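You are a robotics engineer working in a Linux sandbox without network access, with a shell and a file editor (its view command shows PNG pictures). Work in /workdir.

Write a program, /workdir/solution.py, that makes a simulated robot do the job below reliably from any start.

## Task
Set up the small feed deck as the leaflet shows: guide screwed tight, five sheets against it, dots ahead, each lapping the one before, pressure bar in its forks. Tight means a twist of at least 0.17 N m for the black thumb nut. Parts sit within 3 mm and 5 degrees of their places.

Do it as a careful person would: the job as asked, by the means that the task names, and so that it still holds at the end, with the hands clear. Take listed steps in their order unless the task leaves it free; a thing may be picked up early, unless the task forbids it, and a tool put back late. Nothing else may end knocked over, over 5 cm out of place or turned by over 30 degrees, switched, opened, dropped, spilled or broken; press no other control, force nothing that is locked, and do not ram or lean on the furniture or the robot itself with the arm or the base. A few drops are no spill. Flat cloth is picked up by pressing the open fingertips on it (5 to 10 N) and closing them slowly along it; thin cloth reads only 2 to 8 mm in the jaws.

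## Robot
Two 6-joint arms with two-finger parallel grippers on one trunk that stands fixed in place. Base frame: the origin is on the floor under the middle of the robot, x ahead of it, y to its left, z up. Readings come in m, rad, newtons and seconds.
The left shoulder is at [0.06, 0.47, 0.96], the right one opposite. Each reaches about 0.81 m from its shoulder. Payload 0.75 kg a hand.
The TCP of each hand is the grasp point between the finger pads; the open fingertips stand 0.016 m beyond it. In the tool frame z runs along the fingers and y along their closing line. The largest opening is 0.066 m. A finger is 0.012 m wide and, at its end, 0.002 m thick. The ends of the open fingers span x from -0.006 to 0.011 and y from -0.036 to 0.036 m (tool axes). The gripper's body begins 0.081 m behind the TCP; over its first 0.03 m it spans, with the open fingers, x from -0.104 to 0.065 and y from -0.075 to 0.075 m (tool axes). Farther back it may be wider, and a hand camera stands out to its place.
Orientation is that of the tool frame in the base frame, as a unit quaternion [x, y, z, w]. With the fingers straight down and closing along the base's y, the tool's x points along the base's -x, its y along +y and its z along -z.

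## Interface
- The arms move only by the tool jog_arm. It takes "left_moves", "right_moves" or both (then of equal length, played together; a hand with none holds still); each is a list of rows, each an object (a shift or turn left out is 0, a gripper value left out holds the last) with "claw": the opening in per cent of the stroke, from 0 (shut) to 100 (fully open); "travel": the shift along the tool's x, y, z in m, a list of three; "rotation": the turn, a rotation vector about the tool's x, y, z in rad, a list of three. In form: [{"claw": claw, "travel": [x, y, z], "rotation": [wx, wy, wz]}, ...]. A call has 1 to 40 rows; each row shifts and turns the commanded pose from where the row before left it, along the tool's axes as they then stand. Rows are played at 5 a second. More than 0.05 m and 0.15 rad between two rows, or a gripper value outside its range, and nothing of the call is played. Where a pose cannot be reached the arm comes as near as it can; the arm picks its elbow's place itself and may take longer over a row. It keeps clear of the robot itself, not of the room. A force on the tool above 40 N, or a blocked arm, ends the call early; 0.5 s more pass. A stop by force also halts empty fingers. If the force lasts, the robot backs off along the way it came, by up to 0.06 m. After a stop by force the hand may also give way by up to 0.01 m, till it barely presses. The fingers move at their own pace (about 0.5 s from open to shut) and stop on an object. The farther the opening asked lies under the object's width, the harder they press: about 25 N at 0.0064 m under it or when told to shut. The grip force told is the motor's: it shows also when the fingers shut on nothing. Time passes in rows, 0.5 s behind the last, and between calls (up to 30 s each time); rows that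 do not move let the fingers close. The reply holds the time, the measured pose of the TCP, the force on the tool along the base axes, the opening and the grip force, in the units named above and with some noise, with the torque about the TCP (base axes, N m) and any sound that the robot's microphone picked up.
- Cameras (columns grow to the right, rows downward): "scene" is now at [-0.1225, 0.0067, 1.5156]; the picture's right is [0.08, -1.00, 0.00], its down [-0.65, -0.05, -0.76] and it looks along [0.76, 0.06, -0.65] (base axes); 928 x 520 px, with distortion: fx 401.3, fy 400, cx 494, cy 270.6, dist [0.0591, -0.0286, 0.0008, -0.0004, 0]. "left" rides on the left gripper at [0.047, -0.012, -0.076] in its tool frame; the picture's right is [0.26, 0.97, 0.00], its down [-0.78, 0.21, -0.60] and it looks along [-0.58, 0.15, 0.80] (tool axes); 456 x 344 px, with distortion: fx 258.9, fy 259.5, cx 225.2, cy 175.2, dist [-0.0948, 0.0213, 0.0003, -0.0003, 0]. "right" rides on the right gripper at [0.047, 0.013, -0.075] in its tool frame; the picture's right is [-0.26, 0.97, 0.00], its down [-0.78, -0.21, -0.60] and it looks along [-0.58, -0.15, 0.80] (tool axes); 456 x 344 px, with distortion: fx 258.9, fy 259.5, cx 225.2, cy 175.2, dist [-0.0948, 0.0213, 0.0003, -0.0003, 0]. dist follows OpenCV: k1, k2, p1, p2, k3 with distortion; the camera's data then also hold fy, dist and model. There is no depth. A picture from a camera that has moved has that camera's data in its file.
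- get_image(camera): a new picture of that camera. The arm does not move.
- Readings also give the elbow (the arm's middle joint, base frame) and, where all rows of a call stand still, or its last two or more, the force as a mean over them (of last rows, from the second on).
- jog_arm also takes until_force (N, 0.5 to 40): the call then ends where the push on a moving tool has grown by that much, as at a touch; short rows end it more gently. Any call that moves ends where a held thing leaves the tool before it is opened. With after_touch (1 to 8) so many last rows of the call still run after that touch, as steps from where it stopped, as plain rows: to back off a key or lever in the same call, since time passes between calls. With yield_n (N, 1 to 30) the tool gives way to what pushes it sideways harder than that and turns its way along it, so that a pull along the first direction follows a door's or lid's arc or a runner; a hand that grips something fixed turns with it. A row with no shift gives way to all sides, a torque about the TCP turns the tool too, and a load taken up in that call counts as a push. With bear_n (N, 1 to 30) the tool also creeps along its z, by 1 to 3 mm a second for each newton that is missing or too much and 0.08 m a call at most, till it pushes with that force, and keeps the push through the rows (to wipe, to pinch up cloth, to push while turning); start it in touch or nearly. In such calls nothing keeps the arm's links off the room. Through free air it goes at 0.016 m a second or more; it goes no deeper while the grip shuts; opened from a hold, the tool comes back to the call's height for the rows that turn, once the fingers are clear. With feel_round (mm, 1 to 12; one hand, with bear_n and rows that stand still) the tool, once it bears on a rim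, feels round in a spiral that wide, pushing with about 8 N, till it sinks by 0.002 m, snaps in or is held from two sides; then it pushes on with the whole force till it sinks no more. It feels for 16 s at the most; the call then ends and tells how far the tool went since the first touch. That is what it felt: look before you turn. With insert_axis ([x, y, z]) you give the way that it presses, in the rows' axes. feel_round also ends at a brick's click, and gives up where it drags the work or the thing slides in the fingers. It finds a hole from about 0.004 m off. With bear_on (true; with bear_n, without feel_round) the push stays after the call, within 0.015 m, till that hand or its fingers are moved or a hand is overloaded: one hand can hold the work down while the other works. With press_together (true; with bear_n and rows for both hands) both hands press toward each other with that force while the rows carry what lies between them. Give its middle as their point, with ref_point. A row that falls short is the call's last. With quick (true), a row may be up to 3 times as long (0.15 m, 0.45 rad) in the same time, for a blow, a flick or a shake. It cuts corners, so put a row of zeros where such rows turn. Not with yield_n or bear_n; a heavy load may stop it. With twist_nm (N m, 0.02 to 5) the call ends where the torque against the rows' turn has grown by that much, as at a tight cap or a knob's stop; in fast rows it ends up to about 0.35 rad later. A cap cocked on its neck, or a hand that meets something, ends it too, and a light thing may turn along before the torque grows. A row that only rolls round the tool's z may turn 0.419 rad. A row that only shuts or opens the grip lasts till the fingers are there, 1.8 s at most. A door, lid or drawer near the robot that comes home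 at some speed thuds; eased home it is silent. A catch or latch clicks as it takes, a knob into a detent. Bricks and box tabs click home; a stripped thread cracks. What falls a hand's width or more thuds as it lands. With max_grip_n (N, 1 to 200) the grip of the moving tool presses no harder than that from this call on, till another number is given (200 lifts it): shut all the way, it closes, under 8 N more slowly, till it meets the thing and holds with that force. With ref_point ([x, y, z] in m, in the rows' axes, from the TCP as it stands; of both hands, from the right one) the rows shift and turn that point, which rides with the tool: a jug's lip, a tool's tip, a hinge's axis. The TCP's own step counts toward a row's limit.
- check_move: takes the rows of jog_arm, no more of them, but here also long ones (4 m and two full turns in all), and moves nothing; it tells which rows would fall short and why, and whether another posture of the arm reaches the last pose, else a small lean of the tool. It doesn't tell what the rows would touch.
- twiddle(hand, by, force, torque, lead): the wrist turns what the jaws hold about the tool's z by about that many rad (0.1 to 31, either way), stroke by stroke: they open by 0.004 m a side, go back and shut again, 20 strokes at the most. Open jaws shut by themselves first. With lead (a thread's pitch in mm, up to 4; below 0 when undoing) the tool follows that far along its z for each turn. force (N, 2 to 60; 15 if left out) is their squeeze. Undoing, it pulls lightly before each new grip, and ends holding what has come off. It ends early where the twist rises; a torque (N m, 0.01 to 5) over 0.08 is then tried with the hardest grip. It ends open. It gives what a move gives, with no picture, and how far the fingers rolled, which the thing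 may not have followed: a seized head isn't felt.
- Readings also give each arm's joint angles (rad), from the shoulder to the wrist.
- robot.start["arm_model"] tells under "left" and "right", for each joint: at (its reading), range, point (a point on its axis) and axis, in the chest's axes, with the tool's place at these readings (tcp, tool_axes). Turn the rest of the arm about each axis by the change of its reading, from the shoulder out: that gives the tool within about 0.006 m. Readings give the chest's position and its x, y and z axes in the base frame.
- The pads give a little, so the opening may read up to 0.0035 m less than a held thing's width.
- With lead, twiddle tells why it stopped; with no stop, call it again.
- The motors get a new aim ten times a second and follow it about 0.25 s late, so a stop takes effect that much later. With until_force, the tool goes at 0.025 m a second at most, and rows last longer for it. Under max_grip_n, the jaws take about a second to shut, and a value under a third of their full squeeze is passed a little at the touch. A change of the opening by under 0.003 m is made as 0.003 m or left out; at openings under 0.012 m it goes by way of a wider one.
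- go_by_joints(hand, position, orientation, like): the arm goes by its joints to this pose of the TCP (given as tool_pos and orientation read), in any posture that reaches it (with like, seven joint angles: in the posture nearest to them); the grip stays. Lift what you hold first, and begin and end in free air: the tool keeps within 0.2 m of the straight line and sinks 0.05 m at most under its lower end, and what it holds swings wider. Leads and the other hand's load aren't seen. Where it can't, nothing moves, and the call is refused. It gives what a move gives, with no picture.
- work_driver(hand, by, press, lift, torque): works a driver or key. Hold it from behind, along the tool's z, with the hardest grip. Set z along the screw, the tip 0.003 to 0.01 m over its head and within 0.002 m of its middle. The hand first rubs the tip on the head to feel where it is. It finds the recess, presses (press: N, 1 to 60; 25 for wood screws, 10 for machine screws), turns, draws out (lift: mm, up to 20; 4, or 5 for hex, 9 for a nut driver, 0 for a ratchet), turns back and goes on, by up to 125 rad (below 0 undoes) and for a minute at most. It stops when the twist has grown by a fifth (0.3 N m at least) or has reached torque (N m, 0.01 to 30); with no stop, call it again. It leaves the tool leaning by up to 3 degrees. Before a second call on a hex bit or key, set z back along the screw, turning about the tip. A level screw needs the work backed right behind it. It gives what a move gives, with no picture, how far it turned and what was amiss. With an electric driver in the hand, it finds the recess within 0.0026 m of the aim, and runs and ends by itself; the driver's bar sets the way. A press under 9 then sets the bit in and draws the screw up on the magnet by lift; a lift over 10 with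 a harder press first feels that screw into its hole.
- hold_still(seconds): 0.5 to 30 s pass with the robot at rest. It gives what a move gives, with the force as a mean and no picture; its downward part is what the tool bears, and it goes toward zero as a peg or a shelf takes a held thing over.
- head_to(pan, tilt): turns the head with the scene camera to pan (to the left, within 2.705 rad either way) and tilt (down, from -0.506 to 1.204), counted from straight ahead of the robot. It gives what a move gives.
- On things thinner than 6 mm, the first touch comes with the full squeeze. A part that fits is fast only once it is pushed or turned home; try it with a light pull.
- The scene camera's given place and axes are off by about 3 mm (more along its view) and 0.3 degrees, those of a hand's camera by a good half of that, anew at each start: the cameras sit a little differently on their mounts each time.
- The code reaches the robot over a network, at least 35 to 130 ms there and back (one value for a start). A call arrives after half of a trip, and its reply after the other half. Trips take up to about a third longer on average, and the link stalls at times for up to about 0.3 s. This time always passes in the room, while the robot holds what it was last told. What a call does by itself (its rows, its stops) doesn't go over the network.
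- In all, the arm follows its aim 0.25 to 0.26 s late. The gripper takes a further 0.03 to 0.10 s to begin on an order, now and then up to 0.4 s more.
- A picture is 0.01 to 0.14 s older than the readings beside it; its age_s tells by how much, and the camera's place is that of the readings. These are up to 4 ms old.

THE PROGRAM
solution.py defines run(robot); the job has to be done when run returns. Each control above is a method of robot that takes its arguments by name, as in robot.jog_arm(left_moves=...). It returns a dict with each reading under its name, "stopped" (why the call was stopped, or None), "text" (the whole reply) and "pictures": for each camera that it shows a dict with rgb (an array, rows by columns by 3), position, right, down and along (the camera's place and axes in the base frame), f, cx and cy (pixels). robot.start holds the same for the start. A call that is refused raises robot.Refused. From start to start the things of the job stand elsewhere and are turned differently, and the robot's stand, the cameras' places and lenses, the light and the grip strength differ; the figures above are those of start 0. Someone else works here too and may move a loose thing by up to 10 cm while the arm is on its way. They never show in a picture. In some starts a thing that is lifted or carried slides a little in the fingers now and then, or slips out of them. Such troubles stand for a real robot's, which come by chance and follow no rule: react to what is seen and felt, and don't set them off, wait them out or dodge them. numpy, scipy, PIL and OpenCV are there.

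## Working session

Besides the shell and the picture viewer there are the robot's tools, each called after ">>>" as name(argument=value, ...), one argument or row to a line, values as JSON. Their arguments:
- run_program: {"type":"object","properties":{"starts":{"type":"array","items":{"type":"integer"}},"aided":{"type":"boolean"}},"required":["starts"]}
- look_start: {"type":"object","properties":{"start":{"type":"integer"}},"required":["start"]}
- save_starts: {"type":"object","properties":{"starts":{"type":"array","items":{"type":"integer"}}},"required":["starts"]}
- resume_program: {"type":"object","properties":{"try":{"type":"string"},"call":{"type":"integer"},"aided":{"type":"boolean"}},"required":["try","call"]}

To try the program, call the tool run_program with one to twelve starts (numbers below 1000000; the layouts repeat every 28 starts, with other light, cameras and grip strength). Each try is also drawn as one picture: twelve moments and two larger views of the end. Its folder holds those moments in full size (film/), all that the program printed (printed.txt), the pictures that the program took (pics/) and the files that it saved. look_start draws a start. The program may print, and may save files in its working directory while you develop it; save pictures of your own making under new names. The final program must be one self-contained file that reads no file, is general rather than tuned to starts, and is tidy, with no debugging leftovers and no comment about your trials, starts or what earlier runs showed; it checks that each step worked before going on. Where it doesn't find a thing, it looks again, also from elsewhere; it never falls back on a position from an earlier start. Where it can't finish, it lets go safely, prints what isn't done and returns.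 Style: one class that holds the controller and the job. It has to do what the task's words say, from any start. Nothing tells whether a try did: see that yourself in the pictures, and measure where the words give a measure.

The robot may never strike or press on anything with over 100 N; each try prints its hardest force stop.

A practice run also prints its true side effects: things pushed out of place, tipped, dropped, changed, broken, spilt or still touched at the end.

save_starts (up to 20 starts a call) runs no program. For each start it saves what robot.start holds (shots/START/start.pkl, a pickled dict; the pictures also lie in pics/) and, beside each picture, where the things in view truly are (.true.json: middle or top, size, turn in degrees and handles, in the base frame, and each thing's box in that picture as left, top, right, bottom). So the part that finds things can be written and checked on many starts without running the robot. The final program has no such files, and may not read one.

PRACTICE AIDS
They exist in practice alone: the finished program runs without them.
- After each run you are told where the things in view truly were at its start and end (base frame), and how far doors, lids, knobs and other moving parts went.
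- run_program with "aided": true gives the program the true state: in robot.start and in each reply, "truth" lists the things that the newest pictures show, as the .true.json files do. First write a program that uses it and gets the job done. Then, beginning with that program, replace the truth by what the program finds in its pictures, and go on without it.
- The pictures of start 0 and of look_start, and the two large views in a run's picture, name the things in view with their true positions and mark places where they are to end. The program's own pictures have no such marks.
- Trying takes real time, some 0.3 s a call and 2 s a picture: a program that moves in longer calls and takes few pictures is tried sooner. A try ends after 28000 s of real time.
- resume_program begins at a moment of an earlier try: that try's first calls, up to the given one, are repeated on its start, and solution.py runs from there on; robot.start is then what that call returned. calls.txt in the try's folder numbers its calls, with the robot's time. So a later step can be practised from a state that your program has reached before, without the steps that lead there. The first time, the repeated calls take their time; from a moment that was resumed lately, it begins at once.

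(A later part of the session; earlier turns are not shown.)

```bash
cd /workdir && cat core.py
```

```text
from types import SimpleNamespace

import cv2
import numpy as np
from scipy.spatial.transform import Rotation

MM = 0.001
UP = np.array([0.0, 0.0, 1.0])


# ---------------------------------------------------------------- poses (4 x 4 matrices)

def turn(vector):
    return Rotation.from_rotvec(vector).as_matrix()


def turn_of(matrix):
    return Rotation.from_matrix(matrix[:3, :3]).as_rotvec()


def about(axis, angle):
    c, s = np.cos(angle), np.sin(angle)
    return np.array({'x': [[1, 0, 0], [0, c, -s], [0, s, c]], 'y': [[c, 0, s], [0, 1, 0], [-s, 0, c]],
                     'z': [[c, -s, 0], [s, c, 0], [0, 0, 1]]}[axis], float)


def frame(position=(0, 0, 0), axes=np.eye(3)):
    pose = np.eye(4)
    pose[:3, :3], pose[:3, 3] = axes, position
    return pose


def inverse(pose):
    return frame(-pose[:3, :3].T @ pose[:3, 3], pose[:3, :3].T)


def carry(pose, points):
    return np.asarray(points) @ pose[:3, :3].T + pose[:3, 3]


def nudged(pose, step, pivot):
    """The pose shifted by step[:3] and turned by step[3:] about a point, all in the outer axes."""
    axes = turn(step[3:])
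    return frame(pivot + step[:3] - axes @ pivot, axes) @ pose


def moves_about(pivot, shifts, turns):
    moves = np.tile(np.eye(4), (len(shifts), 1, 1))
    moves[:, :3, :3] = turn(turns)
    moves[:, :3, 3] = pivot + shifts - moves[:, :3, :3] @ pivot
    return moves


def gap(pose, target):
    """Shift and turn, in the outer axes, that take a pose to a target."""
    return np.r_[target[:3, 3] - pose[:3, 3], turn_of(target[:3, :3] @ pose[:3, :3].T)]


def yaw_of(pose):
    return np.arctan2(pose[1, 0], pose[0, 0])


def unit(vectors):
    return vectors / np.maximum(np.linalg.norm(vectors, axis=-1, keepdims=True), 1e-12)


# ---------------------------------------------------------------- shapes and their edges

def box(x, y, z, stuff):
    low, high = np.sort(np.array([x, y, z], float)).T * MM
    return SimpleNamespace(low=low, high=high, axis=None, stuff=stuff)


def rod(axis, middle, radius, span, stuff):
    """A cylinder along one of the axes; middle holds its other two coordinates."""
    limits = [(m - radius, m + radius) for m in middle]
    limits.insert(axis, span)
    solid = box(*limits, stuff)
    solid.axis = axis
    return solid


def edges_of(solid, eye, spacing):
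    """Points along the edges and the outline of a solid, with their directions."""
    points, tangents = [], []
    size, middle = solid.high - solid.low, (solid.high + solid.low) / 2

    def line(start, axis):
        count = int(size[axis] / spacing + 0.37) + 1
        along = np.eye(3)[axis]
        points.append(start + np.outer(((np.arange(count) + 0.5) / count - 0.5) * size[axis], along))
        tangents.append(np.tile(along, (count, 1)))

    if solid.axis is None:
        for axis in range(3):
            for signs in ((1, 1), (1, -1), (-1, 1), (-1, -1)):
                line(middle + np.insert(signs, axis, 0) * size / 2, axis)
    else:
        u, v, w = np.roll(np.eye(3), -solid.axis - 1, 0)
        radius = size @ u / 2
        count = int(9 * radius / spacing + 0.37) + 8
        angles = np.arange(count)[:, None] * 2 * np.pi / count
        for side in (-0.5, 0.5):
            points.append(middle + side * size * w + radius * (np.cos(angles) * u + np.sin(angles) * v))
            tangents.append(np.cos(angles) * v - np.sin(angles) * u)
        a, b = (eye - middle) @ u, (eye - middle) @ v
        for side in (-1, 1):
            angle = np.arctan2(b, a) + side * np.arccos(min(1.0, radius / max(np.hypot(a, b), 1e-9)))
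            line(middle + radius * (np.cos(angle) * u + np.sin(angle) * v), solid.axis)
    return np.vstack(points), np.vstack(tangents)


def cast(bodies, eye, rays):
    """For each ray the nearest hit: distance, number of the solid, and how much its face looks up."""
    nearest = np.full(len(rays), np.inf)
    which, rise = np.full(len(rays), -1), np.zeros(len(rays))
    number = 0
    for solids, pose in bodies:
        origin, local = carry(inverse(pose), eye), rays @ pose[:3, :3]
        local = np.where(np.abs(local) < 1e-9, 1e-9, local)
        for solid in solids:
            first, second = (solid.low - origin) / local, (solid.high - origin) / local
            enter, leave = np.minimum(first, second), np.maximum(first, second)
            hit = np.flatnonzero((enter.max(1) < np.minimum(leave.min(1), nearest)) & (leave.min(1) > 0))
            enter, leave, ray = enter[hit], leave[hit], local[hit]
            if solid.axis is None:
                near, far = enter.max(1), leave.min(1)
                normal = -np.sign(ray) * (enter == near[:, None])
            else:
                across = 1 - np.eye(3)[solid.axis]
                offset, flat = (origin - (solid.low + solid.high) / 2) * across, ray * across
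                radius = ((solid.high - solid.low) * across).max() / 2
                a, b = (flat ** 2).sum(1), flat @ offset
                root = np.sqrt(np.maximum(b * b - a * (offset @ offset - radius ** 2), 0))
                mantle = (-b - root) / a
                near, far = np.maximum(mantle, enter[:, solid.axis]), np.minimum((root - b) / a, leave[:, solid.axis])
                normal = np.where((near == mantle)[:, None], (offset + near[:, None] * flat) / radius,
                                  -np.sign(ray) * (1 - across))
            real = (near < far) & (near < nearest[hit]) & (near > 0)
            hit = hit[real]
            nearest[hit], which[hit], rise[hit] = near[real], number, normal[real] @ pose[2, :3]
            number += 1
    return nearest, which, rise


def distances(bodies, points):
    """How far each point lies outside the nearest of the bodies; below 0 inside."""
    nearest = np.full(len(points), np.inf)
    for solids, pose in bodies:
        low, high = np.array([s.low for s in solids]), np.array([s.high for s in solids])
        offsets = np.abs(carry(inverse(pose), points)[:, None] - (low + high) / 2)
        across = np.array([np.zeros(3) if s.axis is None else 1 - np.eye(3)[s.axis] for s in solids])
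        beyond = np.where(across > 0, np.linalg.norm(offsets * across, axis=-1, keepdims=True), offsets) - (high - low) / 2
        outside = np.sqrt((np.maximum(beyond, 0) ** 2 * (1 - across / 2)).sum(-1))
        nearest = np.minimum(nearest, (outside + np.minimum(beyond.max(-1), 0)).min(1))
    return nearest


# ---------------------------------------------------------------- pictures

# Two convex pieces that cover a finger: x, distance outward from the pad, z (tool axes, mm).
FINGER = ([(7, 0, 17), (-5, 0, 17), (7, 2, 17), (-5, 2, 17), (27, 0, -47), (25, 19, -45), (-17, 0, -66), (-17, 20, -66)],
          [(25, 2, -43), (25, 27, -43), (30, 2, -50), (30, 27, -50), (24, 2, -62), (24, 27, -62), (-15, 2, -66),
           (-15, 27, -66)])


def make_view(picture, pose=None):
    """A picture with its lens and the camera's pose (x to the right, y down, z ahead)."""
    if pose is None:
        axes = np.array([picture['right'], picture['down'], picture['along']]).T
        pose = frame(picture['position'], Rotation.from_matrix(axes).as_matrix())
    rgb = np.asarray(picture['rgb'], np.float32)
    return SimpleNamespace(rgb=rgb, smooth=cv2.GaussianBlur(rgb, (0, 0), 0.6), pose=pose, hidden=[],
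                           focal=np.array([picture['f'], picture.get('fy', picture['f'])]),
                           centre=np.array([picture['cx'], picture['cy']]),
                           dist=np.asarray(picture.get('dist', np.zeros(5)), float))


def hide_fingers(view, mount, opening):
    """Marks the part of a hand camera's picture that the fingers take up."""
    for piece in FINGER:
        for side in (-1, 1):
            corners = np.array(piece) * MM
            corners[:, 1] = side * (corners[:, 1] + opening / 2)
            local = carry(inverse(mount), corners)
            hull = cv2.convexHull(np.float32(local[:, :2] / np.maximum(local[:, 2:], 0.003)))[:, 0]
            sides = unit(np.roll(hull, -1, 0) - hull)
            outward = np.c_[sides[:, 1], -sides[:, 0]]
            view.hidden.append((outward, (outward * hull).sum(1)))


def lens(view, flat):
    """Pixels of points on the camera's plane z = 1."""
    k1, k2, p1, p2, k3 = view.dist
    x, y = flat[..., 0], flat[..., 1]
    r2 = np.minimum(x * x + y * y, 3.0)
    gain = 1 + r2 * (k1 + r2 * (k2 + r2 * k3))
    bent = np.stack([x * gain + 2 * p1 * x * y + p2 * (r2 + 2 * x * x),
                     y * gain + p1 * (r2 + 2 * y * y) + 2 * p2 * x * y], -1)
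    return bent * view.focal + view.centre


def flatten(view, points):
    local = carry(inverse(view.pose), points)
    return local[..., :2] / np.maximum(local[..., 2:], 1e-4)


def project(view, points):
    return lens(view, flatten(view, points))


def in_sight(view, points, margin=4):
    """Which points lie in the picture and beside the fingers; all in front, where hidden is None."""
    flat = flatten(view, points)
    if view.hidden is None:
        return (flat ** 2).sum(-1) < 2.6
    pixels = lens(view, flat)
    seen = (np.all((pixels > margin) & (pixels < np.array(view.rgb.shape[1::-1]) - 1 - margin), -1)
            & ((flat ** 2).sum(-1) < 2.6))
    for outward, limits in view.hidden:
        seen &= (flat @ outward.T - limits).max(-1) > (margin + 2) / view.focal[0]
    return seen


def covered(view):
    """The pixels that the fingers take up."""
    rows, columns = view.rgb.shape[:2]
    bent = (np.stack(np.meshgrid(np.arange(0, columns, 4), np.arange(0, rows, 4)), -1) + 1.5 - view.centre) / view.focal
    flat = bent / (1 + view.dist[0] * (bent ** 2).sum(-1, keepdims=True))
    mask = np.zeros(flat.shape[:2], bool)
    for outward, limits in view.hidden:
        mask |= (flat @ outward.T - limits).max(-1) < 4 / view.focal[0]
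    return cv2.resize(np.uint8(mask), (columns, rows), interpolation=cv2.INTER_NEAREST) > 0


def sample(image, pixels):
    spots = np.float32(pixels).reshape(len(pixels), -1, 2)
    values = cv2.remap(image, spots[..., 0], spots[..., 1], cv2.INTER_LINEAR, borderMode=cv2.BORDER_REPLICATE)
    return values.reshape(pixels.shape[:-1] + image.shape[2:])


def expected_edges(view, fitted, others, spacing):
    """The edges of some bodies that should show in a view, with the colours on their two sides."""
    eye, bodies = view.pose[:3, 3], fitted + others
    parts, number = [], 0
    for solids, pose in fitted:
        local_eye = carry(inverse(pose), eye)
        for solid in solids:
            points, tangents = edges_of(solid, local_eye, spacing)
            parts.append((carry(pose, points), tangents @ pose[:3, :3].T, np.full(len(points), number),
                          np.arange(len(points))))
            number += 1
    points, tangents, owner, index = (np.concatenate(column) for column in zip(*parts))
    keep = in_sight(view, points)
    points, tangents, owner, index = points[keep], tangents[keep], owner[keep], index[keep]
    rays, distance = unit(points - eye), np.linalg.norm(points - eye, axis=1)
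    across = unit(np.cross(tangents, rays))
    depth, which, rise = (a.reshape(2, -1) for a in cast(
        bodies, eye, np.vstack([rays + across * 0.9 / view.focal[0], rays - across * 0.9 / view.focal[0]])))
    palette = np.array([COLOURS[s.stuff] for solids, _ in bodies for s in solids] + [COLOURS['any']], float)
    colours = palette[which] * (0.62 + 0.38 * np.clip(rise, 0, 1))[..., None]
    slack = 8 * distance / view.focal[0]
    keep = (np.any((which == owner) & (np.abs(depth - distance) < slack), 0) & np.all(depth > distance - slack, 0)
            & (np.linalg.norm(np.log(colours[0] / colours[1]), axis=1) > 0.4)
            & (np.linalg.norm(np.cross(tangents, rays), axis=1) > 0.25))
    points, tangents, across = points[keep], tangents[keep], across[keep]
    pixels = project(view, points)
    along = unit(project(view, points + 1e-4 * tangents) - pixels)
    normals = np.c_[-along[:, 1], along[:, 0]]
    normals *= np.sign(((project(view, points + 1e-4 * across) - pixels) * normals).sum(1))[:, None]
    return SimpleNamespace(points=points, pixels=pixels, normals=normals, outer=colours[0][keep],
                           inner=colours[1][keep], across=across, owner=owner[keep], index=index[keep])


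def likeness(ratio, wanted):
    """How well a step in log colour fits the expected one, from 0 to 1."""
    size, wanted_size = np.linalg.norm(ratio, axis=-1), np.linalg.norm(wanted, axis=-1)
    cosine = (ratio * wanted).sum(-1) / np.maximum(size * wanted_size, 1e-6)
    share = size / wanted_size
    return np.clip((cosine - 0.6) / 0.3, 0, 1) * np.clip(np.minimum(2.2 * share - 0.2, 4.5 - share), 0, 1)


def find_edges(view, edges, reach):
    """How far along its normal each expected edge lies in the picture, and how sure that is."""
    steps = np.arange(-reach - 2, reach + 2.1, 0.5)
    along = np.c_[-edges.normals[:, 1], edges.normals[:, 0]]
    lines = edges.pixels[:, None] + steps[:, None] * edges.normals[:, None]
    profile = sum(sample(view.smooth, lines + side * along[:, None]) for side in (-0.8, 0, 0.8)) / 3
    wanted = np.log((edges.outer + 8) / (edges.inner + 8))[:, None]
    fit = likeness(np.log((profile[:, 6:] + 8) / (profile[:, :-6] + 8)), wanted)[:, 1:-1]
    slope = np.einsum('nkc,nc->nk', profile[:, 4:-2] - profile[:, 2:-4], unit(edges.outer - edges.inner))
    before, here, after = slope[:, :-2], slope[:, 1:-1], slope[:, 2:]
    steps = steps[4:-4]
    score = fit * ((here >= before) & (here > after) & (here > 1.5))
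    strength = here * score
    score = score * np.sqrt(np.maximum(strength, 0) / np.maximum(strength.max(1, keepdims=True), 1e-6))
    best = np.argmax(score * (1 - 0.5 * (steps / reach) ** 2), 1)
    pick = np.arange(len(best)), best
    shift = 0.25 * (before[pick] - after[pick]) / np.minimum(before[pick] - 2 * here[pick] + after[pick], -1e-6)
    return steps[best] + np.clip(shift, -0.25, 0.25), score[pick]


def edge_slopes(view, edges, pivot):
    """How each edge moves along its normal when its body is shifted, or turned about a point."""
    pull = np.stack([((project(view, edges.points + 1e-5 * axis) - edges.pixels) * edges.normals).sum(1) / 1e-5
                     for axis in np.eye(3)], 1)
    return np.c_[pull, np.cross(edges.points - pivot, pull)]


def edge_votes(view, edges, moves, width):
    """For each of many moves (4 x 4) of the expected edges, how well the picture agrees, from 0 to 1."""
    few = np.linspace(0, len(edges.points) - 1, min(200, len(edges.points))).astype(int)
    image = np.log(cv2.GaussianBlur(view.rgb, (0, 0), 0.45 * width) + 8)
    wanted = 0.8 * np.log((edges.outer[few] + 8) / (edges.inner[few] + 8))
    span = edges.across[few] * np.linalg.norm(edges.points[few] - view.pose[:3, 3], axis=1)[:, None] * width / view.focal[0]
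    points = np.float32(np.vstack([edges.points[few] + span, edges.points[few] - span]))
    rows, columns = view.rgb.shape[:2]
    free = np.float32(~covered(view))
    votes = []
    for chunk in np.array_split(np.float32(inverse(view.pose) @ moves), 1 + len(moves) // 1000):
        local = points @ chunk[:, :3, :3].transpose(0, 2, 1) + chunk[:, None, :3, 3]
        pixels = lens(view, local[..., :2] / np.maximum(local[..., 2:], 0.01))
        outer, inner = np.split(sample(image, pixels), 2, 1)
        seen = sample(free, pixels) * np.all((pixels > 0) & (pixels < (columns - 1, rows - 1)), -1)
        seen = np.minimum(*np.split(seen, 2, 1))
        agreement = np.clip(1 - np.linalg.norm(outer - inner - wanted, axis=-1) / np.linalg.norm(wanted, axis=1), 0, 1)
        votes.append((agreement * seen).sum(1) / np.maximum(seen.sum(1), 0.7 * len(few)))
    return np.concatenate(votes)


def fit_edges(view, fitted, others, pivot, spread, reaches=(6, 4, 2.5, 2), spacing=3 * MM, step=None, along=False):
    """The shift and turn about a point that lay the edges of some bodies onto those in the picture.

    spread is the covariance of that step before the picture is taken into account. With along,
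    the other bodies move too, as when it is the camera whose pose is in doubt.
    """
    step = np.zeros(6) if step is None else step.copy()
    stiffness = np.linalg.inv(spread)
    result = SimpleNamespace(step=step, spread=spread, share=0.0, count=0, rms=9.0)
    for reach in reaches:
        moved, rest = ([(solids, nudged(pose, step, pivot)) for solids, pose in group] for group in (fitted, others))
        edges = expected_edges(view, moved, rest if along else others, spacing)
        if len(edges.points) < 8:
            return result
        offsets, sureness = find_edges(view, edges, reach)
        slopes = edge_slopes(view, edges, pivot + step[:3])
        change = np.zeros(6)
        for scale in reach * np.array([1.2, 0.9, 0.7, 0.6, 0.5]):
            misses = offsets - slopes @ change
            weights = sureness / (1 + (misses / (0.6 * scale)) ** 2) ** 2
            weights = weights / (0.5 ** 2 * max(1.0, weights.sum() / 40))
            firmness = slopes.T @ (slopes * weights[:, None]) + stiffness
            change = np.linalg.solve(firmness, slopes.T @ (weights * offsets) - stiffness @ step)
        step = np.r_[step[:3] + change[:3], turn_of(turn(change[3:]) @ turn(step[3:]))]
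    misses = offsets - slopes @ change
    good = (sureness > 0.25) & (np.abs(misses) < 1.2)
    return SimpleNamespace(step=step, spread=np.linalg.inv(firmness), share=good.mean(), count=int(good.sum()),
                           rms=np.sqrt(np.mean(misses[good] ** 2)) if good.any() else 9.0,
                           edges=edges, misses=misses, good=good, offsets=offsets)


def search_aim(view, fitted, others, angle):
    """The turn about the camera, up to this angle, that lays some bodies roughly onto the picture."""
    edges = expected_edges(view, fitted, others, 6 * MM)
    if len(edges.points) < 8:
        return np.zeros(3)
    sweeps = [np.arange(-int(angle / pace), int(angle / pace) + 1) * pace for pace in (0.012, 0.012, 0.03)]
    turns = np.stack(np.meshgrid(*sweeps), -1).reshape(-1, 3) @ view.pose[:3, :3].T
    turns = turns[np.linalg.norm(turns, axis=1) < 1.15 * angle]
    votes = edge_votes(view, edges, moves_about(view.pose[:3, 3], np.zeros_like(turns), turns), 3.0)
    return turns[np.argmax(votes * (1 - 0.1 * (turns ** 2).sum(1) / angle ** 2))]


def search_level(view, solids, pose, ground, span, yaws, width, count=1, taken=()):
    """The likeliest poses of a thing that may have been shifted level by up to span, and turned.

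    Its middle lies on none of the bodies in taken.
    """
    origin = pose[:3, 3]
    pace = 1.1 * width * np.linalg.norm(origin - view.pose[:3, 3]) / view.focal[0]
    sweeps = [np.arange(-int(extent / pace), int(extent / pace) + 1) * pace for extent in span]
    shifts = np.stack(np.meshgrid(*sweeps, [0.0]), -1).reshape(-1, 3)
    shifts = shifts[(distances(taken, origin + shifts) > 6 * MM) & (np.abs(flatten(view, origin + shifts)) < 1.3).all(1)]
    bare = SimpleNamespace(**{**vars(view), 'hidden': None})
    found = []
    for yaw in yaws if len(shifts) else ():
        turned = nudged(pose, np.r_[0, 0, 0, 0, 0, yaw], origin)
        edges = expected_edges(bare, [(solids, turned)], ground, 4 * MM)
        if len(edges.points) >= 8:
            votes = edge_votes(view, edges, moves_about(origin, shifts, np.zeros_like(shifts)), width)
            found += [(votes[i], frame(shifts[i]) @ turned) for i in np.argsort(-votes)[:40 * count]]
    picked = []
    for vote, place in sorted(found, key=lambda pair: -pair[0]):
        if len(picked) < count and all(np.linalg.norm(place[:3, 3] - other[:3, 3]) > 0.022 for other in picked):
            picked.append(place)
    return picked
```

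```bash
cd /workdir && cat shapes.py arm.py kinds.py
```

```text
# ---------------------------------------------------------------- the parts (mm, in their own frames)

# Colours under neutral light; only their ratios count. 'any' makes no edges.
COLOURS = dict(bed=(215, 205, 200), belt=(58, 80, 50), blue=(22, 80, 160), stop=(66, 58, 56), mat=(108, 120, 102),
               steel=(70, 68, 66), red=(195, 60, 55), alu=(160, 155, 150), nut=(42, 40, 40), paper=(236, 225, 205),
               dot=(145, 35, 32), rubber=(75, 42, 32), brass=(170, 128, 50), black=(12, 12, 12), any=(np.nan,) * 3)

# Deck: origin on the board under its middle, x along the feed, y to the left.
BED, BELT, STUD_TOP, FORK_TOP = 37.0, 41.1, 55.0, 75.0
STUDS = ((47.4, 90), (-77.6, 90))
TAILS = tuple(73.1 - 45 * i for i in range(5))
FORK_X = 107.3
DECK = ([box((-115, 141.5), (-117.5, 117.5), (22, BED), 'bed'),
         box((128.4, 138.4), (-115.6, 45.6), (BED, 48.7), 'stop'),
         box((-144.3, -138.7), (-130, 130), (3, 22.8), 'blue'),
         rod(1, (-124, BED - 11), 11, (-117.5, 117.5), 'any')]
        + [box((-122, 128.4), (y - 9.95, y + 9.95), (BED, BELT), 'belt') for y in (32, 0, -60, -92)]
        + [box((-138.7, 145.2), (side * 117.5, side * 130.2), (3, BED), 'blue') for side in (1, -1)]
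        + [box((95.9, 118.6), (side * 112.5, side * 129.5), (BED, FORK_TOP), 'blue') for side in (1, -1)]
        + [rod(2, stud, 2.95, (BED, STUD_TOP), 'steel') for stud in STUDS]
        + [box((x - 0.8, x + 0.8), (-117.5, -110.5), (BED, BED + 0.05), 'red') for x in TAILS])
DECK_BLOCK = [box((-144.3, 145.2), (-130.2, 130.2), (0, BED), 'any')]
BOARD = [box((-175, 385), (-400, 400), (-6, 0), 'mat')]

# Guide: origin under its middle, the wall on its right.
WALL_Y, WALL_TOP, PLATE = -26.0, 21.0, 3.0
HOLES = ((45, 11.5), (-80, 11.5))
GUIDE = ([box((-109.8, 109.8), (-24.5, 27.4), (0, PLATE), 'alu'), box((-109.8, 109.8), (-27.4, -24.5), (0, WALL_TOP), 'alu')]
         + [rod(2, hole, 3.5, (PLATE, PLATE + 0.05), 'belt') for hole in HOLES])

# Nut: origin in the middle of its underside.
NUT_HEIGHT = 14.0
NUT = [rod(2, (0, 0), 12.1, (0, NUT_HEIGHT), 'nut'), rod(2, (0, 0), 3.1, (NUT_HEIGHT, NUT_HEIGHT + 0.05), 'black')]

# Sheet: origin in the middle of its underside, x along it, the dots on its left.
SHEET_THICKNESS = 2.6
SHEET = ([box((-80.2, 80.2), (-27.2, 27.2), (0, SHEET_THICKNESS), 'paper')]
         + [rod(2, (x, 17), 4.1, (SHEET_THICKNESS, SHEET_THICKNESS + 0.05), 'dot') for x in (-57, -19, 19, 57)])

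# Bar: origin in the middle of its shaft, x along it toward the short end.
BAR = ([rod(0, (0, 0), 4, (-122, 122), 'steel')]
       + [rod(0, (0, 0), 21.5, (x - 5, x + 5), 'rubber') for x in (0, 60)]
       + [rod(0, (0, 0), 8, (x - 9, x + 9), 'brass') for x in (0, 60)])

# The room: about how high the board lies, and the plate that the arms stand on (base frame, m).
TABLE_HEIGHT = 0.74
PLATE_FRONT, PLATE_TOP = 0.185, 0.835
ARM_PLATE = [box((-300, 1000 * PLATE_FRONT), (-610, 610), (780, 1000 * PLATE_TOP), 'any')]

# Leaflet: it leans back from this pose in the deck's frame.
LEAFLET = [box((0, 20), (-212, 212), (0, 330), 'any')], frame([0.182, 0, 0], about('y', 0.63))


# ---------------------------------------------------------------- the arms

DOWN = np.diag([-1.0, 1.0, -1.0])
FULL_OPENING = 0.066
PAD = np.array([2, 0, 10]) * MM
WRIST_REACH = 0.594
JOINT_LOW = np.array([-3.0, -1.75, 0.3, -2.0, 0.25, -2.95])
JOINT_HIGH = np.array([3.0, 1.19, 2.95, 2.0, 2.12, 2.95])
JOINT_PLAY = np.array([0.0045, 0.011, 0.0075, 0.003, 0.003, 0.008])
JOINT_LEVER = np.array([0.5, 0.55, 0.35, 0.2, 0.2, 0.06])

# Lines on the outline of an open finger (tool axes, mm): for the one farther from the camera, and the nearer one.
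OUTLINE = (((-2.86, 33, 12), (-14.17, 33, -42)), ((0, 33, 16.42), (7, 33, 16.41)), ((9.3, 33.24, 13), (17.2, 48.86, -25))), \
          (((-1.62, 33, 12), (-6.46, 33, -42)), ((0, 33, 15.39), (7, 33, 15.05)), ((9.3, 34.63, 13), (17.2, 50.14, -25)))


def shoulder_of(side):
    return np.array([0.06, -0.47 * side, 0.96])


def forward(side, joints):
    """The tool's pose at these joint angles, and how it shifts and turns with each of them."""
    shoulder = shoulder_of(side)
    upper = about('z', side * joints[0]) @ about('y', joints[1])
    fore = upper @ about('y', joints[2])
    rolled = fore @ about('z', side * joints[3])
    hand = rolled @ about('y', joints[4]) @ about('z', side * joints[5])
    elbow = shoulder + upper @ [0.06, 0, 0.3]
    wrist = elbow + 0.3 * fore[:, 2]
    tool = wrist + 0.2 * hand[:, 2]
    axes = np.array([side * UP, upper[:, 1], upper[:, 1], side * fore[:, 2], rolled[:, 1], side * hand[:, 2]])
    levers = tool - np.array([shoulder, shoulder, elbow, wrist, wrist, wrist])
    return frame(tool, hand), np.c_[np.cross(axes, levers), axes].T


def wrist_of(side, pose):
    return pose[:3, 3] - 0.2 * pose[:3, 2] - shoulder_of(side)


def joints_for(side, pose):
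    wrist, upper, crank = wrist_of(side, pose), np.hypot(0.3, 0.06), np.arctan2(0.06, 0.3)
    heading = np.arctan2(wrist[1], wrist[0])
    bend = np.arccos(np.clip((wrist @ wrist - upper ** 2 - 0.09) / (0.6 * upper), -1, 1))
    lean = np.arctan2(np.hypot(*wrist[:2]), wrist[2]) - np.arctan2(0.3 * np.sin(bend), upper + 0.3 * np.cos(bend))
    hand = (about('z', heading) @ about('y', lean + bend)).T @ pose[:3, :3]
    return np.array([side * heading, lean - crank, bend + crank, side * np.arctan2(hand[1, 2], hand[0, 2]),
                     np.arccos(np.clip(hand[2, 2], -1, 1)), side * np.arctan2(hand[2, 1], -hand[2, 0])])


def reachable(side, pose, limit=WRIST_REACH):
    if np.linalg.norm(wrist_of(side, pose)) > limit:
        return False
    joints = joints_for(side, pose)
    return bool(np.all((joints > JOINT_LOW) & (joints < JOINT_HIGH)))


def drawn_in(side, pose, limit=WRIST_REACH):
    """The pose, moved level toward the shoulder as far as needed to reach it."""
    wrist = wrist_of(side, pose)
    excess = np.hypot(*wrist[:2]) - np.sqrt(limit ** 2 - wrist[2] ** 2)
    return shifted(pose, -max(excess, 0) * unit(wrist * [1, 1, 0]))


def shifted(pose, shift):
    return frame(shift) @ pose


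def tool_axes(heading, pitch=0.0, roll=0.0):
    """Fingers down, then pitched ahead and rolled to the left, for a hand that faces this heading."""
    return about('z', heading) @ about('x', roll) @ about('y', -pitch) @ DOWN


def between(start, end, pace, turn_pace=0.12):
    """Poses at even steps on the straight way to the end."""
    step = gap(start, end)
    count = int(max(np.linalg.norm(step[:3]) / pace, np.linalg.norm(step[3:]) / turn_pace)) + 1
    return [nudged(start, step * (i + 1) / count, start[:3, 3]) for i in range(count)]


def hand_points(opening):
    """Points on the hand (tool axes), and how far each should keep from things."""
    points = []
    for z in (16, 12, 8, 3, -3, -10, -18, -28, -38, -48, -58, -66):
        back, front = np.interp(-z, (-16, 66), (-5, -17)), np.interp(-z, (-16, 25, 50, 66), (9, 18, 30, 24))
        thickness = np.interp(-z, (-16, 25, 45), (2, 16, 27))
        points += [(x, side * (opening / MM / 2 + y), z) for x in (back, (back + front) / 2, front)
                   for y in (0, thickness) for side in (-1, 1)]
    points += [(x, y, z) for x in (-30, 0, 30) for y in np.arange(-75, 76, 15) for z in (-81, -100)]
    points += [(x, y, z) for x in (-104, -70, 48, 65) for y in (-30, -10, 10, 30) for z in (-81, -111)]
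    points += [(x, y, z) for x in (-35, 35) for y in (-35, 35) for z in (-140, -170, -200)]
    points = np.array(points) * MM
    return points, np.interp(-points[:, 2], (-0.016, 0.02, 0.08), (0.8 * MM, 3 * MM, 6 * MM))


def grip_at(x, y, floor, heading, pitch):
    """The tool's pose with the pads at a place (mm) and the fingertips down to a level; angles in degrees."""
    axes = tool_axes(np.radians(heading), np.radians(pitch))
    height = floor + 6 * abs(axes[2, 2]) + 7 * abs(axes[2, 0])
    return frame(np.array([x, y, height]) * MM - axes @ PAD, axes)


def outline_edges(view, tool, near_side):
    """The open fingers' outline as expected edges."""
    points, pixels, normals = [], [], []
    for side in (-1, 1):
        middle = project(view, carry(tool, np.array([5, 36 * side, -5]) * MM))
        for ends, count in zip(OUTLINE[int(side == near_side)], (16, 5, 12)):
            line = carry(tool, np.linspace(*np.array(ends) * [1, side, 1] * MM, count))
            spots = project(view, line)
            normal = unit(np.gradient(spots, axis=0))[:, ::-1] * [-1, 1]
            points.append(line), pixels.append(spots)
            normals.append(normal * np.sign(((spots - middle) * normal).sum()))
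    shade = np.ones((sum(map(len, points)), 3))
    return SimpleNamespace(points=np.vstack(points), pixels=np.vstack(pixels), normals=np.vstack(normals),
                           outer=110 * shade, inner=30 * shade)


def mount_from_fingers(views, mount):
    """Where the camera truly sits on the tool, from pictures that show the open fingers."""
    mount = mount.copy()
    for reach in (14, 10, 6, 4, 3, 2):
        firmness, pull = np.eye(3) / (3 * MM) ** 2, np.zeros(3)
        for view in views:
            view = SimpleNamespace(**{**vars(view), 'pose': mount})
            edges = outline_edges(view, np.eye(4), np.sign(mount[1, 3]))
            offsets, sureness = find_edges(view, edges, reach)
            slopes = edge_slopes(view, edges, np.zeros(3))[:, :3]
            weights = sureness / (1 + (offsets / (0.5 * reach)) ** 2) ** 2 * (edges.pixels[:, 1] < len(view.rgb) - 5)
            firmness += slopes.T @ (slopes * weights[:, None])
            pull += slopes.T @ (weights * offsets)
        mount[:3, 3] -= np.linalg.solve(firmness, pull)
    return mount


# ---------------------------------------------------------------- how each kind of part is held

def turned_ways(axis, degrees, price):
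    """Turns of a part about one of its own axes, each with its cost."""
    return [(price * (angle / 45) ** 2, frame(axes=about(axis, np.radians(angle)))) for angle in sorted(degrees, key=abs)]


AS_IT_IS = turned_ways('z', [0], 0)
KINDS = SimpleNamespace(
    guide=SimpleNamespace(
        name='guide', solids=GUIDE, lying=frame(), yaws=360, width=3 * MM, opening=26 * MM, force=40, ways=AS_IT_IS,
        grips=[((pitch / 40) ** 2 + (x / 25) ** 2, grip_at(x, WALL_Y, PLATE + 3, 0, pitch))
               for x in (0, -15, -30) for pitch in (0, 10, 20, 30, 38, 45, -12, -25)]),
    nut=SimpleNamespace(
        name='nut', solids=NUT, lying=frame(), yaws=0, width=24.2 * MM, opening=40 * MM, force=20,
        ways=turned_ways('z', range(-120, 121, 15), 0.02),
        grips=[((pitch / 25) ** 2, grip_at(0, 0, 3, 0, pitch)) for pitch in (0, 10, 20, 28, 35, 42, 48, -15, -30)]),
    sheet=SimpleNamespace(
        name='sheet', solids=SHEET, lying=frame([0, 0, 9.4 * MM]), yaws=360, width=54.4 * MM, opening=FULL_OPENING, force=6,
        ways=AS_IT_IS,
        grips=[((pitch / 40) ** 2 + (x / 35) ** 2, grip_at(x * way, 0, -3, 90 - 90 * way, pitch))
               for way in (1, -1) for x in (0, -10, -28, -45, 28) for pitch in (0, 12, 22, 32, 40, -15)]),
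    bar=SimpleNamespace(
        name='bar', solids=BAR, lying=frame([0, 0, 22 * MM], about('y', -0.044)), yaws=360, width=8 * MM, opening=24 * MM,
        force=40, ways=turned_ways('x', (0, 15, -15, 30, -30), 2),
        grips=[((pitch / 30) ** 2 + abs(x - 30) / 100, grip_at(x + 0.25 * pitch, 0, -9, 0, pitch))
               for x in (30, -28) for pitch in (0, 10, -10, 20, -20, -28)]))
```

```bash
cd /workdir && cat job1.py job2.py
```

```text
# ---------------------------------------------------------------- what the readings miss

# The error of an arm: its joints' offsets, a shift and turn of its base, a shift of the tool,
# and a shift and turn that hold only near the present posture.
ERROR_SIZES = np.array([0.012, 0.015, 0.015, 0.05, 0.05, 0.05] + [0.007] * 3 + [0.005] * 3 + [0.001] * 3
                       + [0.0007] * 3 + [0.003] * 3)


def error_slopes(pose):
    """How the errors other than the joints' shift and turn the tool."""
    eye, zero = np.eye(3), np.zeros((3, 3))
    lever = np.cross(eye, pose[:3, 3] - [0.45, 0, 0.78]).T
    return np.block([[eye, lever, pose[:3, :3], eye, zero], [zero, eye, zero, zero, eye]])


def true_of(arm, read):
    pose, _ = forward(arm.side, joints_for(arm.side, read) + arm.error[:6])
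    return nudged(pose, error_slopes(pose) @ arm.error[6:], pose[:3, 3])


def joints_to(arm, target):
    """The joint readings at which the tool truly stands at the target, or as near as it reaches."""
    pose = nudged(target, -error_slopes(target) @ arm.error[6:], target[:3, 3])
    return joints_for(arm.side, drawn_in(arm.side, pose, WRIST_REACH + 0.005)) - arm.error[:6]


def spread_of(level, height, tilt, yaw):
    """Covariance of a pose from its likely errors in mm and degrees."""
    return np.diag(np.r_[np.array([level, level, height]) * MM, np.radians([tilt, tilt, yaw])] ** 2)


class Unfinished(Exception):
    """A step that cannot be completed."""


class FeedDeckJob:
    """Controls both arms and sets up the feed deck."""

    def __init__(self, robot):
        self.robot = robot
        self.arms = [self.new_arm('left', -1), self.new_arm('right', 1)]
        self.deck = None
        self.parts = []

    def new_arm(self, name, side):
        start = self.robot.start
        read = self.reading(start, name)
        mount = inverse(read) @ make_view(start['pictures'][name]).pose
        return SimpleNamespace(name=name, side=side, read=read, aim=read, tool=read, width=start[name + '_gripper_width'],
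                               force=np.zeros(3), given_mount=mount, mount=mount, parked=False, held=None, grip=None,
                               lead=np.zeros(6), error=np.zeros(len(ERROR_SIZES)), doubt=np.diag(ERROR_SIZES ** 2))

    # ------------------------------------------------------------ readings

    @staticmethod
    def reading(reply, name):
        return frame(reply[name + '_tool_pos'], Rotation.from_quat(reply[name + '_orientation']).as_matrix())

    def note(self, arm, read):
        """Takes in a new reading of the tool's pose; what was known only of the old posture fades."""
        step = gap(arm.read, read)
        fade = np.ones(len(ERROR_SIZES))
        fade[-6:] = np.exp(-(np.linalg.norm(step[:3]) + 0.2 * np.linalg.norm(step[3:])) / 0.2)
        arm.error = arm.error * fade
        arm.doubt = arm.doubt * np.outer(fade, fade) + np.diag((1 - fade ** 2) * ERROR_SIZES ** 2)
        arm.read, arm.tool = read, true_of(arm, read)
        if arm.held:
            arm.held.pose = arm.tool @ inverse(arm.grip)

    def take_in(self, arm, reply):
        self.note(arm, self.reading(reply, arm.name))
        arm.width, arm.force = reply[arm.name + '_gripper_width'], np.array(reply[arm.name + '_wrist_force'])
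        return reply

    # ------------------------------------------------------------ moving

    def play(self, arm, aims, **options):
        """Takes the commanded pose through these poses; a number among them is an opening."""
        rows = []
        for aim in aims:
            if np.isscalar(aim):
                rows.append({'claw': float(np.clip(100 * aim / FULL_OPENING, 0, 100))})
                continue
            for pose in between(arm.aim, aim, 0.049, 0.148):
                step = inverse(arm.aim) @ pose
                rows.append({'travel': step[:3, 3].tolist(), 'rotation': turn_of(step).tolist()})
                arm.aim = pose
        for first in range(0, len(rows), 40):
            reply = self.take_in(arm, self.robot.jog_arm(**{arm.name + '_moves': rows[first:first + 40]}, **options))
            if reply['stopped']:
                arm.aim = forward(arm.side, joints_for(arm.side, arm.read) + arm.lead)[0]
                break
        return reply

    def steer(self, arm, path, **options):
        """Goes through joint readings, leading each joint by the play that its friction gives it."""
        arm.parked = False
        start = joints = joints_for(arm.side, arm.read)
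        way, aims = np.zeros(6), []
        for wanted in path:
            if not np.isscalar(wanted):
                moving = np.abs(wanted - joints) * JOINT_LEVER > 0.3 * MM
                way, joints = np.where(moving, np.sign(wanted - joints), way), np.where(moving, wanted, joints)
                wanted = forward(arm.side, wanted + arm.lead + way * JOINT_PLAY)[0]
            aims.append(wanted)
        return self.play(arm, aims, **options), start, way

    def glide(self, arm, path, **options):
        """Steers through free air, and learns where the middle of each joint's play now lies."""
        reply, start, way = self.steer(arm, path, **options)
        joints = joints_for(arm.side, arm.read)
        off = joints_for(arm.side, arm.aim) - joints - arm.lead
        slid = np.clip(way * (joints - start) / JOINT_PLAY - 0.2, 0, 0.8)
        arm.lead = arm.lead + np.where(np.abs(off) > JOINT_PLAY, 0.8 * (off - np.sign(off) * JOINT_PLAY),
                                       slid * (off - way * JOINT_PLAY))
        return reply

    def follow(self, arm, poses, **options):
        return self.glide(arm, [pose if np.isscalar(pose) else joints_to(arm, pose) for pose in poses], **options)

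    def go(self, arm, target, pace=0.035, **options):
        return self.follow(arm, between(arm.tool, target, pace), **options)

    def correction(self, arm, target, weights):
        """Joint readings that mend the tool's error with little movement of the stiffest joints."""
        joints = joints_for(arm.side, arm.read)
        slopes = forward(arm.side, joints)[1] * weights[:, None]
        miss, cost = gap(arm.tool, target) * weights, (8 * JOINT_PLAY * JOINT_LEVER) ** 2
        step = np.linalg.solve(slopes.T @ slopes + np.diag(cost), slopes.T @ miss)
        cost = np.where(np.abs(step) * JOINT_LEVER > 0.4 * MM, cost, 1e3)
        return joints + np.linalg.solve(slopes.T @ slopes + np.diag(cost), slopes.T @ miss)

    def settle(self, arm, target, level=0.7, height=1.0, yaw=1.0, tries=8):
        """Corrects the tool's pose till it is within these limits (mm and degrees) of the target."""
        weights = 0.7 * MM / np.r_[np.array([level, level, height]) * MM, np.radians([1.2, 1.2, yaw])]
        for attempt in range(tries + 1):
            miss = gap(arm.tool, target) * weights / (0.7 * MM)
            if max(np.hypot(*miss[:2]), abs(miss[2]), np.hypot(*miss[3:5]), abs(miss[5])) < 1 + 0.06 * attempt:
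                return True
            if attempt < tries:
                self.glide(arm, [self.correction(arm, target, weights)])
        return False

    def travel(self, arm, target):
        """Goes up, across and down to a pose, with the other arm out of the way."""
        for other in self.arms:
            if other is not arm and not other.parked:
                self.park(other)
        self.cross(arm, target)

    def cross(self, arm, target):
        height = self.ground() + (0.135 if arm.held else 0.125)
        step = gap(arm.tool, target)
        if np.linalg.norm(step[:2]) < 0.015 and np.linalg.norm(step[3:]) < 0.15:
            height = 0
        stops = [shifted(pose, UP * max(height - pose[2, 3], 0)) for pose in (arm.tool, target)]
        if np.linalg.norm(step[3:]) > 2.0:
            middle = forward(arm.side, sum(joints_for(arm.side, pose) for pose in stops) / 2)[0]
            stops.insert(1, frame((stops[0][:3, 3] + stops[1][:3, 3]) / 2, middle[:3, :3]))
        stops = [arm.tool] + stops + [target]
        poses = [pose for start, end in zip(stops, stops[1:]) for pose in between(start, end, 0.035)]
        if self.follow(arm, poses)['stopped']:
            self.go(arm, shifted(arm.tool, 0.03 * UP))

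    def park(self, arm):
        self.cross(arm, frame([0.3, -0.52 * arm.side, 1.08], DOWN))
        arm.parked = True

    def ground(self):
        return TABLE_HEIGHT if self.deck is None else self.deck[2, 3]

    # ------------------------------------------------------------ looking

    def look(self, arm):
        """A picture from the hand's camera, with the pose that this camera truly has."""
        view = make_view(self.robot.get_image(camera=arm.name)['pictures'][arm.name])
        self.note(arm, view.pose @ inverse(arm.given_mount))
        view.pose = arm.tool @ arm.mount
        hide_fingers(view, arm.mount, arm.width)
        return view

    def bodies(self, but=None):
        return [(BOARD, self.deck)] + [(part.solids, part.pose) for part in self.parts
                                       if part is not but and part.pose is not None]

    def locate_hand(self, arm, view):
        """Corrects the arm's errors by how the deck lies in a picture of its camera."""
        pivot, deck = arm.tool[:3, 3], [(DECK, self.deck)]
        slopes = np.c_[forward(arm.side, joints_for(arm.side, arm.tool))[1], error_slopes(arm.tool)]
        spread = slopes @ arm.doubt @ slopes.T
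        angle = np.sqrt(np.trace(spread[3:, 3:]))
        step, reaches = np.zeros(6), (7, 4, 2.5, 2)
        if angle > 0.015:
            aim = search_aim(view, deck, self.bodies(), min(3 * angle, 0.15))
            step, reaches = np.r_[np.cross(aim, pivot - view.pose[:3, 3]), aim], (12, 10, 8, 6, 4, 2.5, 2)
        fit = fit_edges(view, deck, self.bodies(), pivot, spread, reaches, step=step, along=True)
        if fit.share < 0.45 or fit.count < 40:
            return False
        gain = arm.doubt @ slopes.T @ np.linalg.inv(spread)
        wanted, before = inverse(nudged(np.eye(4), fit.step, pivot)) @ arm.tool, arm.error
        for _ in range(3):
            arm.error = before + gain @ (gap(true_of(arm, arm.read), wanted) + slopes @ (arm.error - before))
        arm.doubt = arm.doubt - gain @ (spread - fit.spread) @ gain.T
        self.note(arm, arm.read)
        view.pose = arm.tool @ arm.mount
        return True

    def viewpoint(self, arm, point, height, swing=0.0, pitch=0.0, roll=0.0):
        """A pose with the tool this high over the board from which the hand's camera sees a point."""
        way = point - shoulder_of(arm.side)
        axes = tool_axes(np.arctan2(way[1], way[0]) + swing, pitch, roll)
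        along, offset = axes @ arm.mount[:3, 2], axes @ arm.mount[:3, 3]
        eye = point + along * (self.ground() + height + offset[2] - point[2]) / along[2]
        pose = drawn_in(arm.side, frame(eye - offset, axes), WRIST_REACH - 0.01)
        return shifted(pose, UP * max(PLATE_TOP + 0.05 - pose[2, 3], 0) * (pose[0, 3] < PLATE_FRONT + 0.13))

    def calibrate(self, arm):
        """Learns where the camera sits on the hand, and how the arm's readings err, from views of the deck."""
        shots, mounts = [], [arm.given_mount]
        middle = carry(self.deck, [0.01, 0, BED * MM])
        for height, swing, pitch, roll in ((0.2, 0, 0, 0), (0.14, 0.5, 0.3, 0), (0.16, -0.5, -0.1, 0.15), (0.14, 0, 0.2, -0.25)):
            self.travel(arm, self.viewpoint(arm, middle, height, swing * arm.side, pitch, roll * arm.side))
            self.take_in(arm, self.robot.hold_still(seconds=0.5))
            shots.append(make_view(self.robot.get_image(camera=arm.name)['pictures'][arm.name]))
            mounts.append(inverse(arm.read) @ shots[-1].pose)
        arm.given_mount = nudged(mounts[0], np.mean([gap(mounts[0], mount) for mount in mounts], 0), mounts[0][:3, 3])
        arm.mount = mount_from_fingers(shots, arm.given_mount)
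        seen = 0
        for view in shots:
            self.note(arm, view.pose @ inverse(arm.given_mount))
            view.pose = arm.tool @ arm.mount
            hide_fingers(view, arm.mount, arm.width)
            seen += self.locate_hand(arm, view)
        return seen >= 3

    def overview(self, pan=0.0, tilt=0.95):
        """A picture from the head with both arms out of the way."""
        for arm in self.arms:
            if not arm.parked:
                self.park(arm)
        self.robot.head_to(pan=pan, tilt=tilt)
        return make_view(self.robot.get_image(camera='scene')['pictures']['scene'])

    def find_deck(self, view):
        guess = frame([0.48, 0, TABLE_HEIGHT])
        best = None
        for pose in search_level(view, DECK, guess, [], (0.2, 0.3), np.radians([0, -5, 5, -10, 10]), 2.0, 3):
            fit = fit_edges(view, [(DECK, pose)], [(BOARD, pose)], pose[:3, 3], spread_of(20, 15, 0.2, 4),
                            (5, 4, 3, 2, 2), 6 * MM, along=True)
            if fit.share > 0.45 and (best is None or fit.count > best[0]):
                best = fit.count, nudged(pose, fit.step, pose[:3, 3])
        if best:
            self.deck = frame(best[1][:3, 3], about('z', yaw_of(best[1])))
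        return bool(best)

    # ------------------------------------------------------------ finding the parts

    def fit_part(self, part, view, pose, spread, reaches):
        """The pose near this one that fits a picture best, and how well it does."""
        others = [(DECK, self.deck)] + self.bodies(part)
        fit = fit_edges(view, [(part.solids, pose)], others, pose[:3, 3], spread, reaches, 2 * MM)
        return (fit.share if fit.count >= 25 else 0.0), nudged(pose, fit.step, pose[:3, 3])

    def spot(self, part, view, pose, span, yaws, least=0.6):
        """Searches a picture for a part about a pose, and takes the best match if it is good enough."""
        others = [(DECK, self.deck)] + self.bodies(part)
        near = np.linalg.norm(pose[:3, 3] - view.pose[:3, 3]) < 0.5
        ground, taken = (others, ()) if max(span) < 0.03 else (others[1:2], [(DECK_BLOCK, self.deck)] + others[2:])
        guesses = search_level(view, part.solids, pose, ground, span, np.radians(yaws if part.kind.yaws else [0]),
                               3.0 if near else 1.5, 1 if max(span) < 0.03 else 4, taken)
        fits = [self.fit_part(part, view, guess, spread_of(4, 1.5, 0.7, 3), (7, 5, 3, 2, 2) if near else (3, 2.5, 2, 2))
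                for guess in guesses]
        share, pose = max(fits, key=lambda fit: fit[0], default=(0, None))
        if share >= least:
            part.pose = pose
        return share >= least

    def survey(self):
        """Finds the deck and what parts the head can see, and calibrates both hands."""
        view = self.overview()
        if not self.find_deck(view):
            raise Unfinished('the deck was not found')
        for kind, count in ((KINDS.sheet, 5), (KINDS.bar, 1), (KINDS.guide, 1), (KINDS.nut, 2)):
            for _ in range(count):
                part = SimpleNamespace(kind=kind, solids=kind.solids, pose=None, done=False)
                self.parts.append(part)
                self.spot(part, view, self.deck @ kind.lying, (0.22, 0.45), (0, -4, 4), 0.68)
        for arm in self.arms:
            if not self.calibrate(arm):
                raise Unfinished('the %s hand could not see the deck' % arm.name)

    # ------------------------------------------------------------ planning

    def clear(self, tool, opening, part, pose):
        """Whether the hand keeps off all things, with the part at this pose."""
        points, margins = hand_points(opening)
        bodies = [(DECK, self.deck), (LEAFLET[0], self.deck @ LEAFLET[1]), (ARM_PLATE, np.eye(4)), (part.solids, pose)]
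        return bool(np.all(distances(bodies + self.bodies(part), carry(tool, points)) > margins))

    def strain(self, arm, tool):
        """The cost of a pose for an arm, which grows toward the end of its reach."""
        tool = shifted(tool, -arm.error[6:9])
        if not reachable(arm.side, tool):
            return np.inf
        return (max(np.linalg.norm(wrist_of(arm.side, tool)) - 0.565, 0) / 0.025) ** 2

    def cheapest(self, arm, part, grip, places):
        """Of some poses of a part, each with its cost, the best at which an arm can hold it by a grip."""
        priced = [(cost + self.strain(arm, pose @ grip), pose) for cost, pose in places]
        for cost, pose in sorted(priced, key=lambda pair: pair[0]):
            if cost < np.inf and self.clear(pose @ grip, part.kind.opening, part, pose):
                return cost, pose
        return np.inf, None

    def plan(self, part, pose, places):
        """The best arm and grip that take a part from a pose to one of some places."""
        best = SimpleNamespace(cost=np.inf)
        starts = [(cost, pose @ way) for cost, way in part.kind.ways]
        for arm in self.arms:
            for cost, grip in sorted(part.kind.grips, key=lambda pair: pair[0]):
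                if cost < best.cost:
                    first, start = self.cheapest(arm, part, grip, starts)
                    second, place = self.cheapest(arm, part, grip, places) if cost + first < best.cost else (np.inf, None)
                    if cost + first + second < best.cost:
                        best = SimpleNamespace(cost=cost + first + second, arm=arm, grip=grip, start=start, place=place)
        return best

    # ------------------------------------------------------------ picking up

    def set_opening(self, arm, opening, **options):
        return self.play(arm, [opening], **options)

    def pick(self, part, plan):
        """Looks at a part from just above, grips it and lifts it."""
        arm, kind = plan.arm, part.kind
        part.pose = plan.start
        self.travel(arm, shifted(part.pose @ plan.grip, 0.05 * UP))
        view = self.look(arm)
        self.locate_hand(arm, view)
        if not self.spot(part, view, part.pose, (0.015, 0.015), (0, -3, 3), 0.5):
            return False
        target = part.pose @ plan.grip
        self.follow(arm, [kind.opening] + between(arm.tool, shifted(target, 0.016 * UP), 0.02))
        self.settle(arm, shifted(target, 0.016 * UP), 1.5, 3, 1.5)
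        self.go(arm, shifted(target, 0.003 * UP), 0.007)
        self.settle(arm, target, 1.0, 0.8, 1.0)
        view = self.look(arm)
        share, pose = self.fit_part(part, view, part.pose, spread_of(1.5, 1.5, 0.3, 0.7), (5, 3, 2, 2))
        if share > 0.5:
            part.pose = pose
            self.settle(arm, part.pose @ plan.grip, 1.0, 0.8, 1.0)
        self.set_opening(arm, 0.0, max_grip_n=kind.force)
        arm.held, arm.grip = part, inverse(part.pose) @ arm.tool
        self.go(arm, shifted(arm.tool, 0.04 * UP), 0.01)
        return True

    def check_hold(self, arm):
        """Finds where the held part now sits in the fingers."""
        part, view = arm.held, self.look(arm)
        self.locate_hand(arm, view)
        axes = np.kron(np.eye(2), arm.tool[:3, :3])
        spread = axes @ np.diag(np.r_[np.array([2, 1, 2]) * MM, np.radians([1, 3, 1])] ** 2) @ axes.T
        pivot = carry(arm.tool, PAD)
        fit = fit_edges(view, [(part.solids, part.pose)], [(DECK, self.deck)] + self.bodies(part), pivot, spread,
                        (10, 7, 5, 3, 2, 2), 2 * MM)
        if fit.share > 0.45:
            part.pose = nudged(part.pose, fit.step, pivot)
            arm.grip = inverse(part.pose) @ arm.tool
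        return fit.share > 0.45
```

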